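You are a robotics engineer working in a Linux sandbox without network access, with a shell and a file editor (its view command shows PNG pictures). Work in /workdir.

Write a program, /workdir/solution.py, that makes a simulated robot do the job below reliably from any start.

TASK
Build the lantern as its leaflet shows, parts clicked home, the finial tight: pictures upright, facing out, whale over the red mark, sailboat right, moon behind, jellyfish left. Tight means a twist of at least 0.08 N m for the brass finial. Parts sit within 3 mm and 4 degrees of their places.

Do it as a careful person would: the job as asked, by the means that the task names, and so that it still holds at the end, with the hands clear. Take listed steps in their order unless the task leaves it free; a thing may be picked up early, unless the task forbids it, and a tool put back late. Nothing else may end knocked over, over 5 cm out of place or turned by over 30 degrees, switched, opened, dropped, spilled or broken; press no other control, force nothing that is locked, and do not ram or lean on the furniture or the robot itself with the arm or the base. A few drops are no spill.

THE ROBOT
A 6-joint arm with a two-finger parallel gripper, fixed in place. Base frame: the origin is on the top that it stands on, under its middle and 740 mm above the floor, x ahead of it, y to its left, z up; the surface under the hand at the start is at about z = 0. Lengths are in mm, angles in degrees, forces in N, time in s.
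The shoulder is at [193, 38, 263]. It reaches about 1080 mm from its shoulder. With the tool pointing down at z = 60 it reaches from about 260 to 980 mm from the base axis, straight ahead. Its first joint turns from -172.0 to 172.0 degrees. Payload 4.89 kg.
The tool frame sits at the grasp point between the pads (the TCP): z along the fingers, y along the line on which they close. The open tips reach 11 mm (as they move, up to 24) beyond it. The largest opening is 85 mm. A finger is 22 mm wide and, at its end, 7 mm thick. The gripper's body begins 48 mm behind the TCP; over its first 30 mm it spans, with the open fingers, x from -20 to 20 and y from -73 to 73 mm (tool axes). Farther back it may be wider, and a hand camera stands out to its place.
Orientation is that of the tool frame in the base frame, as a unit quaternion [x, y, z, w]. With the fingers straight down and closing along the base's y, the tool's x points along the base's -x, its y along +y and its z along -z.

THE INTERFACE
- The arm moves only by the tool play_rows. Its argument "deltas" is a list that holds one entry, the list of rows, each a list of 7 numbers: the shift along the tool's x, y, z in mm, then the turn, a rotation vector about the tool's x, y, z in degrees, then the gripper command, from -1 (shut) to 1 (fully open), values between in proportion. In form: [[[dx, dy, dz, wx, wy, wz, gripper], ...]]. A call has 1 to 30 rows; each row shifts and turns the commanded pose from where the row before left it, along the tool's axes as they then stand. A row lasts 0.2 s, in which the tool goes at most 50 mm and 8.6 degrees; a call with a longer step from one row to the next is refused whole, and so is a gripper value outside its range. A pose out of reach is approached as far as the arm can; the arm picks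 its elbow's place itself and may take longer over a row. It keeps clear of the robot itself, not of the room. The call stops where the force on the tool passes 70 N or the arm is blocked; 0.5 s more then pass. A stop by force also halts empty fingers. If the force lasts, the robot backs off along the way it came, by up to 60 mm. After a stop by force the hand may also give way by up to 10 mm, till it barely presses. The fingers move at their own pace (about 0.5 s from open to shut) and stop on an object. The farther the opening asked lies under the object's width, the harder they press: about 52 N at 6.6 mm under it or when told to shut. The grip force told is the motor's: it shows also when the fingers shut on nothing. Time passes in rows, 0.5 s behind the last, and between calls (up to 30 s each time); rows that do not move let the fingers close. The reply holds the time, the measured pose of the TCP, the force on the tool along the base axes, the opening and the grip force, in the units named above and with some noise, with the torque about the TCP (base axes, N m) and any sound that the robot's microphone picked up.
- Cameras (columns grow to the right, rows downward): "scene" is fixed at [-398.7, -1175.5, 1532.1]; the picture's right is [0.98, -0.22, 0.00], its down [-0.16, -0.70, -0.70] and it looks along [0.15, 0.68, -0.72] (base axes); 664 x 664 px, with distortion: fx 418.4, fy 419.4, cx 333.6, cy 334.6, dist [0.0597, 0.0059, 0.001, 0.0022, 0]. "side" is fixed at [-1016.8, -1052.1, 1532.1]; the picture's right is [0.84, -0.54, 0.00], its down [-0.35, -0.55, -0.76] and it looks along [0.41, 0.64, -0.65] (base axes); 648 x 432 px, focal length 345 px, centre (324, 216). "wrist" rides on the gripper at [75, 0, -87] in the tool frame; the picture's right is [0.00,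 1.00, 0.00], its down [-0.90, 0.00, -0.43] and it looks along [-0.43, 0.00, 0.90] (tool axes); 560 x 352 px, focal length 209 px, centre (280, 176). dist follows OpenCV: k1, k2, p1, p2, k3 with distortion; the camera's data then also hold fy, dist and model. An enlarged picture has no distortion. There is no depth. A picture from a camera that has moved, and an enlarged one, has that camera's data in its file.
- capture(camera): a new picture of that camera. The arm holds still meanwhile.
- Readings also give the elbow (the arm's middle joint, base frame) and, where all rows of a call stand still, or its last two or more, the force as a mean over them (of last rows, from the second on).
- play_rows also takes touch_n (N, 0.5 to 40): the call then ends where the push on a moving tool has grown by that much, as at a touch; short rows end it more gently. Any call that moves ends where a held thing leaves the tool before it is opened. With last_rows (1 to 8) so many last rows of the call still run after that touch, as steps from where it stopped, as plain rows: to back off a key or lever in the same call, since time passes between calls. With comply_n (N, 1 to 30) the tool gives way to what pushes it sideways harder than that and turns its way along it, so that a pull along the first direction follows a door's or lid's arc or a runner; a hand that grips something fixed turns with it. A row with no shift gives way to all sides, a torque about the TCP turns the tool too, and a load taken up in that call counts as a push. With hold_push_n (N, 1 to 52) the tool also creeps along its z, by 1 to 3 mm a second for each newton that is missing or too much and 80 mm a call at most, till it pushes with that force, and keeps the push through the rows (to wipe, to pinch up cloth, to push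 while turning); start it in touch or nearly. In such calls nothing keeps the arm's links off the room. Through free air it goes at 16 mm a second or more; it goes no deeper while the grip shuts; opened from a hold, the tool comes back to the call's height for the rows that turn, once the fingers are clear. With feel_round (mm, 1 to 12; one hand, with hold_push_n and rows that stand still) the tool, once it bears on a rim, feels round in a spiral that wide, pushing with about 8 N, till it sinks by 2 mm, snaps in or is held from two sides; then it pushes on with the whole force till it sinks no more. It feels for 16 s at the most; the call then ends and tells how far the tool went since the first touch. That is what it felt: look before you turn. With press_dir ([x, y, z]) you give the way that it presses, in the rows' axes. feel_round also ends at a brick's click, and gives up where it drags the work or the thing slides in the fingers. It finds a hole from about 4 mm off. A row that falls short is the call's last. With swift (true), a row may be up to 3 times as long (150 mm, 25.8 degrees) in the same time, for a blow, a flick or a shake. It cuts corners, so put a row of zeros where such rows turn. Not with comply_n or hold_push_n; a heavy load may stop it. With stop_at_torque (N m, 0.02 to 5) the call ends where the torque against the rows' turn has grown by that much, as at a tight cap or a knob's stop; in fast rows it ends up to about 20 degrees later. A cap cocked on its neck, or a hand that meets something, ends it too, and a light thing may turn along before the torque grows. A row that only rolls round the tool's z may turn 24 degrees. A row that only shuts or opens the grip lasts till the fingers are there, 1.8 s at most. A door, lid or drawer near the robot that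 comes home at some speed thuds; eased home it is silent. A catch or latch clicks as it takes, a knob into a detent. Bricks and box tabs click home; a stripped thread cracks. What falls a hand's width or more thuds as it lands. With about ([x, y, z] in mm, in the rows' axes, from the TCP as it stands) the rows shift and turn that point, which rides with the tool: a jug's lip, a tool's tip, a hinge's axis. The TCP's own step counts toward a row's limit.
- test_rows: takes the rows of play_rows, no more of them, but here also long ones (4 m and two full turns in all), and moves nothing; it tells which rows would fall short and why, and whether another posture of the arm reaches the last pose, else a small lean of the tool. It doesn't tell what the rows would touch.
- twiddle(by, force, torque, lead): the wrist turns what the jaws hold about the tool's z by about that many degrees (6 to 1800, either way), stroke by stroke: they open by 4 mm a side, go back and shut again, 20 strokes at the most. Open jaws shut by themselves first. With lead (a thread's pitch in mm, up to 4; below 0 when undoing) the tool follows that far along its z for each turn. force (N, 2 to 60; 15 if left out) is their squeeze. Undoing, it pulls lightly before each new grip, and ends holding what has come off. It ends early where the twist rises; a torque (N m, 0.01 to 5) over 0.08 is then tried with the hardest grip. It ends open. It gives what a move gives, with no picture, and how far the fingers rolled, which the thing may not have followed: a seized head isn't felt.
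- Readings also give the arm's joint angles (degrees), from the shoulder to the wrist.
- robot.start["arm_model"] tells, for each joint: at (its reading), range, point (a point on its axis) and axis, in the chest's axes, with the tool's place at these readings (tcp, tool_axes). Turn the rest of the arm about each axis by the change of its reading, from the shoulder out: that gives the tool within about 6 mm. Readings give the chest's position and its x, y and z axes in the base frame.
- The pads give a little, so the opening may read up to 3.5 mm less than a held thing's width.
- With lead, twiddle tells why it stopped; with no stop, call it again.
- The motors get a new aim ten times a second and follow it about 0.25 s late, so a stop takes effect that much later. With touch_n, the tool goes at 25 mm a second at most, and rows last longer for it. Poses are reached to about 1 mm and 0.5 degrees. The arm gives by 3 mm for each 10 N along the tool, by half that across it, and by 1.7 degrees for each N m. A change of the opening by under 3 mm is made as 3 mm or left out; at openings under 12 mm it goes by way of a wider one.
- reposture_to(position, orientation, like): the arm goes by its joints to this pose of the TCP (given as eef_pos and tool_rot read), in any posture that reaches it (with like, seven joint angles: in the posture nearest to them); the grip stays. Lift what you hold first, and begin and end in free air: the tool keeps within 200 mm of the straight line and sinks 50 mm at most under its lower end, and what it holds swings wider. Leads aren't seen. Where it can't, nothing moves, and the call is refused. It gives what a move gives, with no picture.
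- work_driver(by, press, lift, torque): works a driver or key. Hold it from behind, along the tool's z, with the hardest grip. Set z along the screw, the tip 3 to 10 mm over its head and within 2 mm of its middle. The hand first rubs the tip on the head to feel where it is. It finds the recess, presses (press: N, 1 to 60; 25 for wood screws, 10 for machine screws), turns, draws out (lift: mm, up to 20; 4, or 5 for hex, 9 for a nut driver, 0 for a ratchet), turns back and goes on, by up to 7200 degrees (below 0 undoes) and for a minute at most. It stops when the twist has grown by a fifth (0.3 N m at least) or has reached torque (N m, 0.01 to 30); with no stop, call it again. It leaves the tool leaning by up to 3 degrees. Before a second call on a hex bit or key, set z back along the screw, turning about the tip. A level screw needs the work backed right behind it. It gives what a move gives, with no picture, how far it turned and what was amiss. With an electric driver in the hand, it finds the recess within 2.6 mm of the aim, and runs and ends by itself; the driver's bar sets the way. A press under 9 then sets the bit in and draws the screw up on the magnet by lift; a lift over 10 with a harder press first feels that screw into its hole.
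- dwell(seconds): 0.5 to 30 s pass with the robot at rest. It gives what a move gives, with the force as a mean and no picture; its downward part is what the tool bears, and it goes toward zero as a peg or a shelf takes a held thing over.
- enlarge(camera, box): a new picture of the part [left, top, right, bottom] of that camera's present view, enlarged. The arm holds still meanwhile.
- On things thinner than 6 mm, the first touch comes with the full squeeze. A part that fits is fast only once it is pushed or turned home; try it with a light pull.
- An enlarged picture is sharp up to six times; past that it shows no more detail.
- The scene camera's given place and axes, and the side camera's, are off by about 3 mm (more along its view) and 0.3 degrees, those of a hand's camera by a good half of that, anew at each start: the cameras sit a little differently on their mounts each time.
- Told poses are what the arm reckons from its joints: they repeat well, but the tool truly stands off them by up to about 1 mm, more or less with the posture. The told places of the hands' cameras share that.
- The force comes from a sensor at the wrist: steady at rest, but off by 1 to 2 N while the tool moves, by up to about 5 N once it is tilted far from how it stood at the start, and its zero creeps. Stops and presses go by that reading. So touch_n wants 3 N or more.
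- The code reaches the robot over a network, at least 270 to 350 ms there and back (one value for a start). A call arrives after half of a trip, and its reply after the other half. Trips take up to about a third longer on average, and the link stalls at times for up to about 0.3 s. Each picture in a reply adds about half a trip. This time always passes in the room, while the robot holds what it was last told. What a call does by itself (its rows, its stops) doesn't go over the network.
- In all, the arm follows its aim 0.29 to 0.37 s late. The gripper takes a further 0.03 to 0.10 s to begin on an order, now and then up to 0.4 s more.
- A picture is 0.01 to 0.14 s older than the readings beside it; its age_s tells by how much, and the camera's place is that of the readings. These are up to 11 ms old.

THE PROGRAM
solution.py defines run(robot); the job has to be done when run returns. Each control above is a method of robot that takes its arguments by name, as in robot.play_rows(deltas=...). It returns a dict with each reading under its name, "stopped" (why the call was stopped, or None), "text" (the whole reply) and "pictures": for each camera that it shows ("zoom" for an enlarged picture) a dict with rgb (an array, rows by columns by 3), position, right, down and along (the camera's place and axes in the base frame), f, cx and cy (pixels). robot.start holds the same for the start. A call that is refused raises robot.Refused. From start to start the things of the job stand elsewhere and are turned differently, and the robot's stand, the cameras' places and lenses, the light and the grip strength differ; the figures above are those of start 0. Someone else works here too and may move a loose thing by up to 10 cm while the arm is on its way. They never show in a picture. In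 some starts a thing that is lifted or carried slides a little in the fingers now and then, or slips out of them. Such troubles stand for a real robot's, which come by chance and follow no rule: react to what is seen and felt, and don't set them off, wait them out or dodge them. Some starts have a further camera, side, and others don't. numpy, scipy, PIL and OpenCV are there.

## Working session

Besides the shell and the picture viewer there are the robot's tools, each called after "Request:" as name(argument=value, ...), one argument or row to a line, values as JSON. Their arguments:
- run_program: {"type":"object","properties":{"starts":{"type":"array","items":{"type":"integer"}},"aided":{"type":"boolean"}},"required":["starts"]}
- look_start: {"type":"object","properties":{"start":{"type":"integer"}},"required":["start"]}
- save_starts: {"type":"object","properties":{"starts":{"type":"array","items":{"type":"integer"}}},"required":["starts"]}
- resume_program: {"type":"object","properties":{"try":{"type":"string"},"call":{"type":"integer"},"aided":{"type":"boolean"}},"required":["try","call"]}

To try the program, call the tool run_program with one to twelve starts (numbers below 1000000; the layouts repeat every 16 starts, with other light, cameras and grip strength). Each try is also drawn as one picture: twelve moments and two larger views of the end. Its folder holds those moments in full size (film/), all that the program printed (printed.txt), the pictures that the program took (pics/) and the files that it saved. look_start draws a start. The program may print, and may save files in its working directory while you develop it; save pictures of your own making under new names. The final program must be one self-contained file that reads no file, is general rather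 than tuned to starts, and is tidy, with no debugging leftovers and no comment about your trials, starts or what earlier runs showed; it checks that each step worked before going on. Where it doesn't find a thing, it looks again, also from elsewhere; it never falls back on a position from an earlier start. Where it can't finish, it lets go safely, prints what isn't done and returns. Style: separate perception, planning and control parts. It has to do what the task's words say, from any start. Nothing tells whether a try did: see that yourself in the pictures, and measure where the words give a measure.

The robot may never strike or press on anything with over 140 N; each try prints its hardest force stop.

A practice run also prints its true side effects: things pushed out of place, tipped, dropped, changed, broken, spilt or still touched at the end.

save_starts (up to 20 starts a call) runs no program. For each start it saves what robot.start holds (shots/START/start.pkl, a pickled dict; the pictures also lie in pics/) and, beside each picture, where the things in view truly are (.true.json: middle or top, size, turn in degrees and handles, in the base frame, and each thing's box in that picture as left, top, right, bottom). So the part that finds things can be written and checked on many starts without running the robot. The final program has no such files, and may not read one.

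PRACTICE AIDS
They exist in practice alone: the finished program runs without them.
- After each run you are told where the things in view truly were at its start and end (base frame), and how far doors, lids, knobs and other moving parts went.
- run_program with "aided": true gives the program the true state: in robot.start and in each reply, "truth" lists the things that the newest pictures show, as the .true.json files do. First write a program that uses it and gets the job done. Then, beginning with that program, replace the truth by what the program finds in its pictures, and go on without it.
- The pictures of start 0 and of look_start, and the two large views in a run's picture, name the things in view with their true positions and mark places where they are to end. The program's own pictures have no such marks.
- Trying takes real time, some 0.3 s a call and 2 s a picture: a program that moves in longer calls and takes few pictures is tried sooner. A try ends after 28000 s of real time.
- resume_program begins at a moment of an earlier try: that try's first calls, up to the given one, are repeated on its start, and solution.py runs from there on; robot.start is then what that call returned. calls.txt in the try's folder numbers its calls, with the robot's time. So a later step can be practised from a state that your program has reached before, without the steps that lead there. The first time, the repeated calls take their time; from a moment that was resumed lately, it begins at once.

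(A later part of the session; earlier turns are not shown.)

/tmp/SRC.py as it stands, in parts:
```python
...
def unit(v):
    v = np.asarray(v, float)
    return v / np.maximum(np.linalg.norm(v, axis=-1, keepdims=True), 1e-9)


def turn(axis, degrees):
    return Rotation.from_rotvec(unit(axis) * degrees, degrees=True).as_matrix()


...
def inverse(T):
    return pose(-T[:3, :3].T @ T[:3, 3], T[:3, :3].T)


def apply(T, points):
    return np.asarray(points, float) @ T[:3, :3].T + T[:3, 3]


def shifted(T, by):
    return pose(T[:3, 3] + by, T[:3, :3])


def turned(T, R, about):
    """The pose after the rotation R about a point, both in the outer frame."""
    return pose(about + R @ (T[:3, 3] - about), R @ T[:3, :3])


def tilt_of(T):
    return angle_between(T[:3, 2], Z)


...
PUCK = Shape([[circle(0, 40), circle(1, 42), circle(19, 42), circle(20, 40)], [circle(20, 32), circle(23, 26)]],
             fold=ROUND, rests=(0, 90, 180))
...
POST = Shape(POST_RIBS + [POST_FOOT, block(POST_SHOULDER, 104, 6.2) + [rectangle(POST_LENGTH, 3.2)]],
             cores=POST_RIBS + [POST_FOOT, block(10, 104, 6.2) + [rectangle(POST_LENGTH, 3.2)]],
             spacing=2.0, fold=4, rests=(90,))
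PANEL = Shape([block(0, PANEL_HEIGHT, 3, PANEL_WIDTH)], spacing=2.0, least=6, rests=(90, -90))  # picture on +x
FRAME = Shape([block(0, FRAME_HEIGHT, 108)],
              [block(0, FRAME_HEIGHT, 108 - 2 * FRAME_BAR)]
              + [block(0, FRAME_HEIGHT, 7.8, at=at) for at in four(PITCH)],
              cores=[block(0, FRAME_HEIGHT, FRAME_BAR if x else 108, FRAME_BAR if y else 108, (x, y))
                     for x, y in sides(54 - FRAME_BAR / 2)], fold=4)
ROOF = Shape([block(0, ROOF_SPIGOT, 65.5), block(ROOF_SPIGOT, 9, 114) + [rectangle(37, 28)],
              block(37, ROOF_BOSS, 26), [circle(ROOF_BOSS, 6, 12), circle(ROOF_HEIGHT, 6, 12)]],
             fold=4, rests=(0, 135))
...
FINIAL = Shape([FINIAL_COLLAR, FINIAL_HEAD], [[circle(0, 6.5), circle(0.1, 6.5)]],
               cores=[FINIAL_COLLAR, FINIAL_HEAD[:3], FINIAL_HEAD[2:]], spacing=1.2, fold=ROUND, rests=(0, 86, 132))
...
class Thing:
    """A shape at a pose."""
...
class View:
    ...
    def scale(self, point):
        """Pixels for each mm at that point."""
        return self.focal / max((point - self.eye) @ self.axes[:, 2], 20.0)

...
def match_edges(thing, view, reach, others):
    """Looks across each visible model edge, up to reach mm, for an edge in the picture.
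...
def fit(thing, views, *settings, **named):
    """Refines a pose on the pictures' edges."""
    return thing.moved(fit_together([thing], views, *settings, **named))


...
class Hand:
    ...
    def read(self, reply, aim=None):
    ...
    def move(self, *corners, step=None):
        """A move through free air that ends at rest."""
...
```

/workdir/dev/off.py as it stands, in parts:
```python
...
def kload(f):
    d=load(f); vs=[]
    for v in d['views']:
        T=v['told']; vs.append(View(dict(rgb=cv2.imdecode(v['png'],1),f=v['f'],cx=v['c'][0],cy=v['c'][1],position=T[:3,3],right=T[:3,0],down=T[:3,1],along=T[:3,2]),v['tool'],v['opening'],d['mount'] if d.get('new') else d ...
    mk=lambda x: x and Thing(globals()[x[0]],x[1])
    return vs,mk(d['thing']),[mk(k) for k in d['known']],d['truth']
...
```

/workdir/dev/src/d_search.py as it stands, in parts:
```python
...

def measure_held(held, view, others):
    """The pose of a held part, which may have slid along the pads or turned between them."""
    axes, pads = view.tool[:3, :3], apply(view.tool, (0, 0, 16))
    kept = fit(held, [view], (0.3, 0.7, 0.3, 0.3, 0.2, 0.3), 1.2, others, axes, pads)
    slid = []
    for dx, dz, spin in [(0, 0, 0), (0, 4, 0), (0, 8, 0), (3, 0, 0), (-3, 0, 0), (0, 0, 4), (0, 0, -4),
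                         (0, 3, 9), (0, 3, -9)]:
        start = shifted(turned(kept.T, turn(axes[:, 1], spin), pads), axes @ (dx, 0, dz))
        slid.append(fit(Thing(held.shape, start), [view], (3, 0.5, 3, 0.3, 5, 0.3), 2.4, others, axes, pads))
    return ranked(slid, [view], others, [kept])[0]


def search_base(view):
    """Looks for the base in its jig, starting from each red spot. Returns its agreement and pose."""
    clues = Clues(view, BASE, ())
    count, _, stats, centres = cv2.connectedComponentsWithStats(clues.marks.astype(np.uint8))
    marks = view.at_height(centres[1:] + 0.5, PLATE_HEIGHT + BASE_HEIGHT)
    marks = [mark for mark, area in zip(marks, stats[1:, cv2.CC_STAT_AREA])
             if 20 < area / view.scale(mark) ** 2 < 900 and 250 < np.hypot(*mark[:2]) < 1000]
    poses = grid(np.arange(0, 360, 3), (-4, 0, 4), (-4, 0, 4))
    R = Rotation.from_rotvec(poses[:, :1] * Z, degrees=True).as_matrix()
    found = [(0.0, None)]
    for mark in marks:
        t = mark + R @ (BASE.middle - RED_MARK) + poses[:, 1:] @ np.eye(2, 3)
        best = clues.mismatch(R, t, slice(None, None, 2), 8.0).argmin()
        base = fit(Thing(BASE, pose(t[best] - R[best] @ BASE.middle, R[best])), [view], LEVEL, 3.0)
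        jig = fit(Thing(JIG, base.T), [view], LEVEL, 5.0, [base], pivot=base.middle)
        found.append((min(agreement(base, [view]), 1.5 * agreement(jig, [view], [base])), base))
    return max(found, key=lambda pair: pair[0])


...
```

View /tmp/m.png

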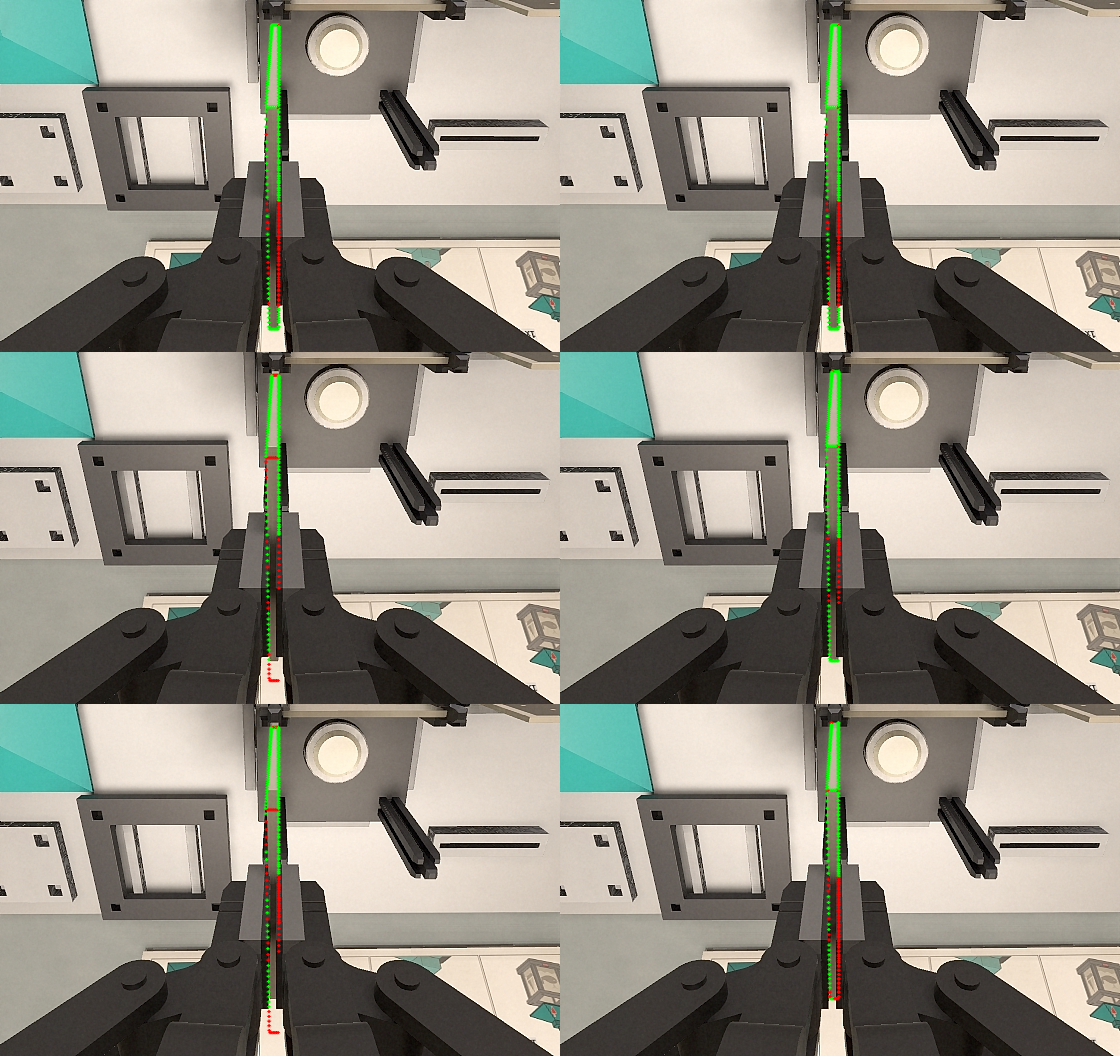

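```bash
cd /workdir/dev; python3 - <<'EOF'
s=open('src/d_search.py').read()
i=s.index('def measure_held'); j=s.index('def search_base')
s=s[:i]+'''def measure_held(held, view, others, downs):
    """The pose of a held part, which may have slid along one of the downs or turned between the pads."""
    axes, pads = view.tool[:3, :3], apply(view.tool, (0, 0, 16))

    def evidence(thing):
        _, rates, offsets, weights = match_edges(thing, view, 0.5, others)
        telling = 1 - (unit(rates) @ axes[:, 1]) ** 2
        near = np.exp(-(offsets / max(1.0, 0.45 * view.scale(thing.middle))) ** 2)
        return telling @ ((weights > 0) * near - 0.3) / (telling.sum() + 5)

    def refined(T, reach):
        return fit(Thing(held.shape, T), [view], (0.3, 0.7, 0.3, 0.3, 0.3, 0.3), reach, others, axes, pads)

    kept = refined(held.T, 1.2)
    moves = [(0.06 + 0.003 * way, shifted(kept.T, way * down)) for down in downs for way in np.arange(1.0, 17)]
    moves += [(0.1 + 0.003 * abs(angle), turned(kept.T, turn(axes[:, 1], angle), pads))
              for angle in np.arange(-12.5, 13)]
    moves.sort(key=lambda move: move[0] - evidence(Thing(held.shape, move[1])))
    options = [(0.0, kept)] + [(doubt, refined(T, 0.6)) for doubt, T in moves[:3]]
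    return max(options, key=lambda option: evidence(option[1]) - option[0])[1]


'''+s[j:]
open('src/d_search.py','w').write(s)
EOF
cat > t9.py <<'EOF'
exec(open('/workdir/dev/off.py').read())
import collections
KEY={PUCK:'puck',POST:'post',PANEL:'panel',FRAME:'frame',ROOF:'roof',FINIAL:'finial'}
rng=np.random.default_rng(0); R=collections.defaultdict(list); t0=time.time(); n=0
for d in sorted(glob.glob('/workdir/runs/014_start*')):
    fs=sorted(glob.glob(d+'/k*hold*'))
    for f in fs[:16]+(fs[-7:] if len(fs)>16 else []):
        vs,th,known,truth=kload(f); sh=th.shape
        ts=[t for t in truth if KEY[sh] in t['name']]
        if not ts: continue
        t=min(ts,key=lambda t:np.linalg.norm(th.middle-t['centre']))
        e=np.array(t['centre'])-th.middle
        if np.linalg.norm(e)>2.0 or abs(t['tilt']-tilt_of(th.T))>2.5:
            m=measure_held(th,vs[0],known,[-Z]); print('real',f[14:],np.round(e,1),'->',np.round(np.array(t['centre'])-m.middle,1)); continue
        v=vs[0]; pads=apply(v.tool,(0,0,16))
        for kind in ('none','slide','pivot'):
            T=shifted(th.T,v.tool[:3,:3]@(rng.normal(0,.3,3)))
            if kind=='slide': T=shifted(T,rng.uniform(2,12 if sh in(POST,PANEL) else 6)*Z)
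            if kind=='pivot': T=turned(T,turn(v.tool[:3,1],rng.choice([-1,1])*rng.uniform(2,9)),pads)
            m=measure_held(Thing(sh,T),v,known,[-Z]); n+=1
            R[KEY[sh],kind].append(np.linalg.norm(m.T[:3,3]-th.T[:3,3]))
for k in sorted(R): print(k,len(R[k]),np.round(np.percentile(R[k],[50,90,100]),2),'bad',np.sum(np.array(R[k])>1.2))
print((time.time()-t0)/n)
EOF
timeout 560 python3 t9.py
```

```text
real 014_start0/k036_hold.pkl [-0.6  1.7  2.1] -> [-0.6  1.7  2. ]
real 014_start0/k042_hold.pkl [-0.4  0.7  1.7] -> [-0.4  0.8  1.7]
real 014_start0/k045_hold.pkl [-0.7  1.3  1.7] -> [-0.7  1.4  1.7]
real 014_start1/k037_hold.pkl [-0.  -0.4 -7.3] -> [ 0.1 -0.4 -0.3]
real 014_start1/k038_hold.pkl [  0.1   0.1 -13.1] -> [ 0.   0.2 -0. ]
real 014_start1/k039_hold.pkl [  0.3  -0.2 -12.8] -> [ 0.3 -0.   0.2]
real 014_start1/k040_hold.pkl [ -0.3   0.4 -13. ] -> [-0.4  0.4  0.1]
real 014_start1/k041_hold.pkl [ 1.  -0.6 -4.8] -> [ 1.  -0.5 -4.7]
real 014_start1/k042_hold.pkl [ 1.  -0.5 -4.9] -> [ 0.9 -0.5 -4.8]
real 014_start1/k043_hold.pkl [ 0.6 -0.3 -5.5] -> [ 0.6 -0.3 -5.5]
real 014_start1/k044_hold.pkl [ 0.9 -0.4 -5.7] -> [ 0.9 -0.4 -5.7]
real 014_start1/k045_hold.pkl [ 0.9  0.2 -5.3] -> [ 0.9  0.2 -5.3]
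real 014_start1/k068_hold.pkl [-0.7  0.6 -7.6] -> [-0.8  0.5 -0.6]
real 014_start1/k069_hold.pkl [-0.3  0.8 -6.9] -> [-0.3  0.7 -0. ]
real 014_start1/k070_hold.pkl [-0.8  0.6 -7.7] -> [-0.7  0.5 -0.8]
real 014_start7/k050_hold.pkl [ 0.4  0.2 -2.3] -> [ 0.4  0.2 -2.3]
real 014_start7/k057_hold.pkl [2.5 1.2 0.4] -> [2.5 1.2 0.4]
('finial', 'none') 22 [0.21 0.44 0.85] bad 0
('finial', 'pivot') 22 [0.52 0.79 1.28] bad 1
('finial', 'slide') 22 [0.73 1.07 1.63] bad 2
('frame', 'none') 7 [0.23 0.3  0.3 ] bad 0
('frame', 'pivot') 7 [0.16 0.67 0.83] bad 0
('frame', 'slide') 7 [0.5  1.06 1.56] bad 1
('panel', 'none') 28 [0.25 0.74 2.99] bad 2
('panel', 'pivot') 28 [ 0.38  4.25 10.  ] bad 7
('panel', 'slide') 28 [ 0.55  3.33 11.4 ] bad 7
('post', 'none') 44 [0.24 1.09 3.31] bad 5
('post', 'pivot') 44 [ 0.78  7.76 11.94] bad 19
('post', 'slide') 44 [0.41 1.04 3.56] bad 2
('puck', 'none') 11 [0.13 0.27 0.3 ] bad 0
('puck', 'pivot') 11 [0.36 0.67 1.09] bad 0
('puck', 'slide') 11 [0.53 1.43 1.95] bad 3
('roof', 'none') 6 [0.1  0.13 0.14] bad 0
('roof', 'pivot') 6 [0.2  0.33 0.37] bad 0
('roof', 'slide') 6 [0.49 0.74 0.94] bad 0
0.2528435443080751
```

```bash
cd /workdir/dev; cat > t9b.py <<'EOF'
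exec(open('/workdir/dev/off.py').read())
import collections
KEY={PUCK:'puck',POST:'post',PANEL:'panel',FRAME:'frame',ROOF:'roof',FINIAL:'finial'}
def parts(held, view, others):
    axes, pads = view.tool[:3, :3], apply(view.tool, (0, 0, 16))
    def evidence(thing):
        _, rates, offsets, weights = match_edges(thing, view, 0.5, others)
        telling = 1 - (unit(rates) @ axes[:, 1]) ** 2
        near = np.exp(-(offsets / max(1.0, 0.45 * view.scale(thing.middle))) ** 2)
        return telling @ ((weights > 0) * near - 0.3) / (telling.sum() + 5)
    def refined(T, reach):
        return fit(Thing(held.shape, T), [view], (0.3, 0.7, 0.3, 0.3, 0.3, 0.3), reach, others, axes, pads)
    kept=refined(held.T,1.2)
    sl=[(evidence(Thing(held.shape,shifted(kept.T,-w*Z))),w) for w in np.arange(-3,17,.5)]
    pv=[(evidence(Thing(held.shape,turned(kept.T,turn(axes[:,1],a),pads))),a) for a in np.arange(-12,12.1,.5)]
    return evidence(kept),sl,pv,kept
for d in sorted(glob.glob('/workdir/runs/014_start*')):
    fs=sorted(glob.glob(d+'/k*hold*'))
    for f in fs[:12]:
        vs,th,known,truth=kload(f); sh=th.shape
        if sh not in (POST,PANEL) or tilt_of(th.T)>20: continue
        e,sl,pv,kept=parts(th,vs[0],known)
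        a=max(x for x in sl if x[1]>1.2); b=max(x for x in pv if abs(x[1])>1.2)
        print(f[18:-9],KEY[sh],'kept %.2f'%e,'best %.2f@%.1f'%max(sl),'slide %.2f@%.1f'%a,'pivot %.2f@%.1f'%b, np.round((inverse(vs[0].tool)@kept.T)[:3,3],1))
EOF
timeout 560 python3 t9b.py | awk 'NR%1==0' | head -70
```

```text
start1/k011 post kept 0.22 best 0.22@0.0 slide -0.04@3.0 pivot -0.04@7.5 [-0.6  0.4 95.8]
start1/k015 post kept 0.24 best 0.24@0.0 slide -0.05@6.5 pivot -0.02@7.5 [-0.5  0.1 96.2]
start1/k019 post kept -0.09 best 0.15@1.0 slide 0.01@8.0 pivot 0.03@-2.5 [ 0.5  0.2 96.4]
start1/k023 post kept 0.24 best 0.24@0.0 slide -0.00@3.5 pivot -0.07@1.5 [-0.  -0.3 96.4]
start1/k030 panel kept 0.37 best 0.37@0.0 slide 0.03@15.5 pivot -0.01@8.0 [ 0.1 -0.  88.8]
start1/k036 panel kept 0.50 best 0.50@0.0 slide 0.12@1.5 pivot 0.09@2.0 [-0.3  0.1 89.1]
start1/k037 panel kept -0.22 best 0.33@7.0 slide 0.33@7.0 pivot 0.01@7.5 [-0.2  0.  89.1]
start1/k038 panel kept -0.20 best 0.20@13.0 slide 0.20@13.0 pivot 0.03@7.0 [-0.3 -0.  89.1]
start1/k039 panel kept -0.14 best 0.26@13.0 slide 0.26@13.0 pivot -0.01@7.5 [-0.2  0.1 89.1]
start1/k040 panel kept -0.14 best 0.24@13.0 slide 0.24@13.0 pivot 0.01@2.0 [-0.2 -0.  89.1]
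start1/k041 panel kept 0.24 best 0.24@0.0 slide 0.08@1.5 pivot -0.00@-1.5 [ 0.6 -0.1 97. ]
start11/k009 post kept 0.20 best 0.20@0.0 slide -0.02@3.5 pivot -0.07@7.0 [-0.6 -0.1 96.1]
start11/k013 post kept 0.23 best 0.23@0.0 slide -0.03@3.0 pivot 0.01@7.5 [ 0.  -0.  96.6]
start11/k017 post kept 0.19 best 0.19@0.0 slide -0.06@3.5 pivot -0.08@8.0 [-0.3  0.  96.8]
start11/k021 post kept 0.24 best 0.24@0.0 slide -0.03@3.5 pivot -0.05@7.5 [-0.7  0.  95.9]
start11/k025 panel kept 0.37 best 0.37@0.0 slide 0.01@16.5 pivot 0.00@3.0 [ 0.1 -0.2 89.8]
start11/k031 panel kept 0.45 best 0.45@0.0 slide 0.01@16.0 pivot -0.00@3.0 [-0.2 -0.2 89.7]
start11/k035 panel kept 0.36 best 0.36@0.0 slide 0.03@16.0 pivot -0.01@2.5 [-0.1 -0.1 88.7]
start11/k039 panel kept 0.40 best 0.40@0.0 slide -0.06@9.0 pivot 0.01@3.0 [ 0.1 -0.2 88.7]
start12/k009 post kept 0.22 best 0.22@0.0 slide -0.06@3.0 pivot -0.10@-1.5 [-0.4  0.3 96.7]
start12/k013 post kept 0.23 best 0.23@0.0 slide -0.05@3.0 pivot -0.08@10.5 [ 0.1  0.3 96.1]
start12/k017 post kept 0.24 best 0.24@0.0 slide -0.04@3.0 pivot -0.08@10.5 [ 0.   0.1 96.4]
start12/k021 post kept 0.20 best 0.20@0.0 slide -0.05@7.0 pivot -0.09@9.5 [-0.   0.2 96.2]
start12/k025 panel kept 0.13 best 0.13@0.0 slide -0.05@8.0 pivot 0.02@8.0 [ 0.1  0.2 89. ]
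start12/k031 panel kept 0.33 best 0.33@0.0 slide -0.06@9.0 pivot 0.03@6.5 [-0.4  0.2 88.7]
start12/k035 panel kept 0.28 best 0.28@0.0 slide -0.09@8.5 pivot 0.02@3.5 [-0.1  0.2 88.6]
start12/k039 panel kept 0.31 best 0.31@0.0 slide -0.02@16.0 pivot -0.05@3.0 [-0.5  0.2 88.8]
start14/k009 post kept 0.20 best 0.20@0.0 slide -0.04@3.0 pivot -0.03@10.0 [ 0.2  0.3 96.8]
start14/k013 post kept 0.22 best 0.22@0.0 slide -0.01@3.0 pivot -0.07@4.5 [-0.3  0.3 96.7]
start14/k017 post kept 0.19 best 0.19@0.0 slide -0.03@3.0 pivot -0.10@-1.5 [-0.2  0.2 96.9]
start14/k021 post kept 0.23 best 0.23@0.0 slide -0.04@3.0 pivot -0.09@10.5 [-1.1  0.3 96. ]
start14/k025 panel kept 0.22 best 0.22@0.0 slide -0.01@16.5 pivot 0.02@3.0 [-0.1 -0.1 89.5]
start14/k031 panel kept 0.45 best 0.45@0.0 slide -0.01@10.0 pivot 0.04@1.5 [ 0.3  0.1 88.6]
start14/k035 panel kept 0.37 best 0.37@0.0 slide 0.03@12.5 pivot 0.03@3.5 [-0.5  0.1 89. ]
start14/k039 panel kept 0.31 best 0.31@0.0 slide 0.02@16.5 pivot -0.02@3.0 [-0.5  0.  89.4]
start3/k012 post kept 0.24 best 0.24@0.0 slide -0.07@3.0 pivot -0.09@7.5 [-0.2  0.1 95.9]
start3/k016 post kept 0.21 best 0.21@0.0 slide -0.06@3.5 pivot -0.08@7.5 [ 0.5  0.  96.2]
start3/k020 post kept 0.23 best 0.23@0.0 slide -0.09@3.5 pivot -0.08@8.0 [-0.4 -0.1 95.7]
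start3/k024 post kept 0.17 best 0.17@0.0 slide -0.03@3.5 pivot -0.10@10.0 [-0.8  0.2 96.3]
start3/k028 panel kept 0.41 best 0.41@0.0 slide 0.02@15.5 pivot 0.03@3.5 [ 0.3 -0.1 88.7]
start3/k034 panel kept 0.29 best 0.29@0.0 slide -0.06@8.0 pivot -0.09@4.5 [-0.4 -0.  89.1]
start3/k038 panel kept 0.41 best 0.41@0.0 slide 0.03@14.5 pivot 0.06@2.5 [-1.1 -0.1 89. ]
start3/k042 panel kept 0.44 best 0.44@0.0 slide 0.03@13.0 pivot -0.04@6.0 [ 0.1 -0.  89.1]
start4/k009 post kept 0.11 best 0.11@0.0 slide -0.08@3.5 pivot -0.04@1.5 [-0.6  0.1 98.1]
start4/k013 post kept 0.15 best 0.15@0.0 slide -0.06@3.5 pivot -0.05@7.0 [ 0.1 -0.  96.1]
start4/k017 post kept 0.16 best 0.16@0.0 slide -0.06@3.5 pivot -0.11@7.5 [-0.9  0.2 95.7]
start4/k021 post kept 0.18 best 0.18@0.0 slide -0.01@3.0 pivot -0.08@1.5 [-0.1  0.1 96.2]
start4/k025 panel kept 0.17 best 0.17@0.0 slide -0.04@9.0 pivot 0.03@3.0 [ 0.5  0.3 88.7]
start4/k031 panel kept 0.42 best 0.42@0.0 slide -0.05@10.0 pivot 0.03@3.5 [-0.7  0.2 88.6]
start4/k035 panel kept 0.40 best 0.40@0.0 slide -0.08@16.5 pivot 0.03@3.0 [ 0.7  0.4 89.5]
start4/k039 panel kept 0.40 best 0.40@0.0 slide -0.06@9.5 pivot 0.03@3.5 [-0.2  0.2 88.7]
start7/k012 post kept 0.20 best 0.20@0.0 slide -0.07@3.0 pivot -0.12@7.5 [-0.4  0.2 95.9]
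start7/k016 post kept 0.18 best 0.18@0.0 slide -0.08@2.0 pivot -0.08@11.0 [-0.5  0.1 96.4]
start7/k020 post kept 0.13 best 0.13@0.0 slide -0.11@3.0 pivot -0.13@-1.5 [-0.3 -0.2 96.4]
start7/k024 post kept 0.21 best 0.21@0.0 slide -0.04@3.5 pivot -0.09@7.0 [ 0.1 -0.  96. ]
start7/k028 panel kept 0.43 best 0.43@0.0 slide 0.02@16.5 pivot 0.08@4.0 [ 0.4  0.2 89.2]
start7/k034 panel kept 0.48 best 0.48@0.0 slide 0.08@1.5 pivot -0.01@-1.5 [-0.2  0.2 89. ]
start7/k038 panel kept 0.36 best 0.36@0.0 slide 0.03@16.5 pivot 0.05@4.0 [-0.5  0.2 88.8]
start7/k042 panel kept 0.38 best 0.38@0.0 slide -0.09@1.5 pivot -0.02@-12.0 [-0.1  0.2 89. ]
start9/k009 post kept 0.19 best 0.19@0.0 slide -0.01@3.0 pivot -0.03@10.5 [ 0.4 -0.2 95.8]
start9/k013 post kept 0.24 best 0.24@0.0 slide -0.02@3.0 pivot -0.06@10.5 [-0.3 -0.1 95.9]
start9/k017 post kept -0.07 best 0.12@-0.5 slide 0.00@2.5 pivot 0.12@2.0 [ 0.   0.1 96.3]
start9/k021 post kept 0.19 best 0.19@0.0 slide 0.02@3.0 pivot -0.04@1.5 [ 0.6 -0.2 96. ]
start9/k025 panel kept 0.27 best 0.27@0.0 slide 0.02@15.0 pivot 0.09@2.5 [ 0.5 -0.2 88.8]
```

```bash
cd /workdir/dev; python3 - <<'EOF'
s=open('src/d_search.py').read()
i=s.index('    def refined(T, reach):'); j=s.index('def search_base')
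s=s[:i]+'''    def refined(T, reach):
        return fit(Thing(held.shape, T), [view], (0.5, 0.7, 0.5, 0.3, 0.3, 0.3), reach, others, axes, pads)

    kept = refined(held.T, 1.2)
    starts = [shifted(held.T, aside * axes[:, 0] + axes[:, 1] * ((kept.middle - held.middle) @ axes[:, 1]))
              for aside in (0, -0.7, 0.7)]
    moves = [(0.03 * (way > 1) + 0.002 * way, shifted(T, way * down))
             for T in starts for down in downs for way in np.arange(-1, 17, 0.75)]
    moves += [(0.08 + 0.003 * abs(angle), turned(T, turn(axes[:, 1], angle), pads))
              for T in starts for angle in np.arange(-12, 12.1, 0.75)]
    moves.sort(key=lambda move: move[0] - evidence(Thing(held.shape, move[1])))
    options = [(doubt, refined(T, 0.6)) for doubt, T in moves[:5]]
    score, best = max(((evidence(thing) - doubt, thing) for doubt, thing in options), key=lambda pair: pair[0])
    return best if score > max(0.04, evidence(kept)) else kept


'''+s[j:]
open('src/d_search.py','w').write(s)
EOF
sed -i 's/for d in sorted(glob.glob(.\/workdir\/runs\/014_start\*.)):/for d in sorted(glob.glob("\/workdir\/runs\/014_start*"))[int(sys.argv[1])::2]:/' t9.py
(timeout 560 python3 t9.py 0 > /tmp/a0 &  timeout 560 python3 t9.py 1 > /tmp/a1; wait); cat /tmp/a0 /tmp/a1
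```

```text
real 014_start0/k036_hold.pkl [-0.6  1.7  2.1] -> [-0.6  1.7  2. ]
real 014_start0/k042_hold.pkl [-0.4  0.7  1.7] -> [-0.4  1.4  2.3]
real 014_start0/k045_hold.pkl [-0.7  1.3  1.7] -> [-0.7  1.5  1.7]
real 014_start7/k050_hold.pkl [ 0.4  0.2 -2.3] -> [ 0.4  0.2 -2.3]
real 014_start7/k057_hold.pkl [2.5 1.2 0.4] -> [2.4 1.2 0.4]
('finial', 'none') 8 [0.46 0.68 0.77] bad 0
('finial', 'pivot') 8 [0.64 0.99 0.99] bad 0
('finial', 'slide') 8 [0.69 1.6  1.68] bad 3
('frame', 'none') 4 [0.08 0.09 0.1 ] bad 0
('frame', 'pivot') 4 [0.22 1.28 1.71] bad 1
('frame', 'slide') 4 [0.27 0.44 0.44] bad 0
('panel', 'none') 16 [0.2  0.57 0.67] bad 0
('panel', 'pivot') 16 [0.3  2.24 6.49] bad 2
('panel', 'slide') 16 [0.32 0.85 2.68] bad 1
('post', 'none') 28 [0.33 0.66 0.87] bad 0
('post', 'pivot') 28 [ 2.04 11.01 12.11] bad 14
('post', 'slide') 28 [0.48 1.79 9.07] bad 4
('puck', 'none') 6 [0.23 0.73 1.07] bad 0
('puck', 'pivot') 6 [0.39 0.85 1.2 ] bad 1
('puck', 'slide') 6 [0.54 0.95 1.24] bad 1
('roof', 'none') 3 [0.34 0.4  0.42] bad 0
('roof', 'pivot') 3 [0.18 0.3  0.32] bad 0
('roof', 'slide') 3 [0.31 0.37 0.39] bad 0
0.8096606315710606
real 014_start1/k037_hold.pkl [-0.  -0.4 -7.3] -> [-0.  -0.4 -0.1]
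real 014_start1/k038_hold.pkl [  0.1   0.1 -13.1] -> [-0.7  0.2  0.9]
real 014_start1/k039_hold.pkl [  0.3  -0.2 -12.8] -> [ 0.4 -0.  -0.1]
real 014_start1/k040_hold.pkl [ -0.3   0.4 -13. ] -> [-0.5  0.4  0.2]
real 014_start1/k041_hold.pkl [ 1.  -0.6 -4.8] -> [ 1.1 -0.5 -4.9]
real 014_start1/k042_hold.pkl [ 1.  -0.5 -4.9] -> [ 1.  -0.5 -5. ]
real 014_start1/k043_hold.pkl [ 0.6 -0.3 -5.5] -> [ 0.7 -0.3 -5.7]
real 014_start1/k044_hold.pkl [ 0.9 -0.4 -5.7] -> [ 0.9 -0.4 -5.9]
real 014_start1/k045_hold.pkl [ 0.9  0.2 -5.3] -> [ 1.   0.2 -5.4]
real 014_start1/k068_hold.pkl [-0.7  0.6 -7.6] -> [0.2 0.5 0.2]
real 014_start1/k069_hold.pkl [-0.3  0.8 -6.9] -> [0.4 0.7 0.4]
real 014_start1/k070_hold.pkl [-0.8  0.6 -7.7] -> [-0.   0.5  0.2]
('finial', 'none') 14 [0.57 0.75 0.81] bad 0
('finial', 'pivot') 14 [0.8  1.26 1.71] bad 2
('finial', 'slide') 14 [0.73 1.31 1.57] bad 3
('frame', 'none') 3 [0.53 0.54 0.54] bad 0
('frame', 'pivot') 3 [0.23 1.96 2.39] bad 1
('frame', 'slide') 3 [0.31 0.33 0.34] bad 0
('panel', 'none') 12 [0.24 0.54 0.7 ] bad 0
('panel', 'pivot') 12 [0.29 0.66 0.75] bad 0
('panel', 'slide') 12 [0.3  0.47 0.82] bad 0
('post', 'none') 16 [0.6  0.97 1.18] bad 0
('post', 'pivot') 16 [0.48 3.74 7.3 ] bad 4
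('post', 'slide') 16 [0.43 0.94 1.12] bad 0
('puck', 'none') 5 [0.18 0.84 1.14] bad 0
('puck', 'pivot') 5 [0.26 0.51 0.52] bad 0
('puck', 'slide') 5 [0.49 1.25 1.6 ] bad 1
('roof', 'none') 3 [0.19 0.23 0.24] bad 0
('roof', 'pivot') 3 [0.12 0.14 0.15] bad 0
('roof', 'slide') 3 [0.74 2.11 2.45] bad 1
0.7818579538813177
```

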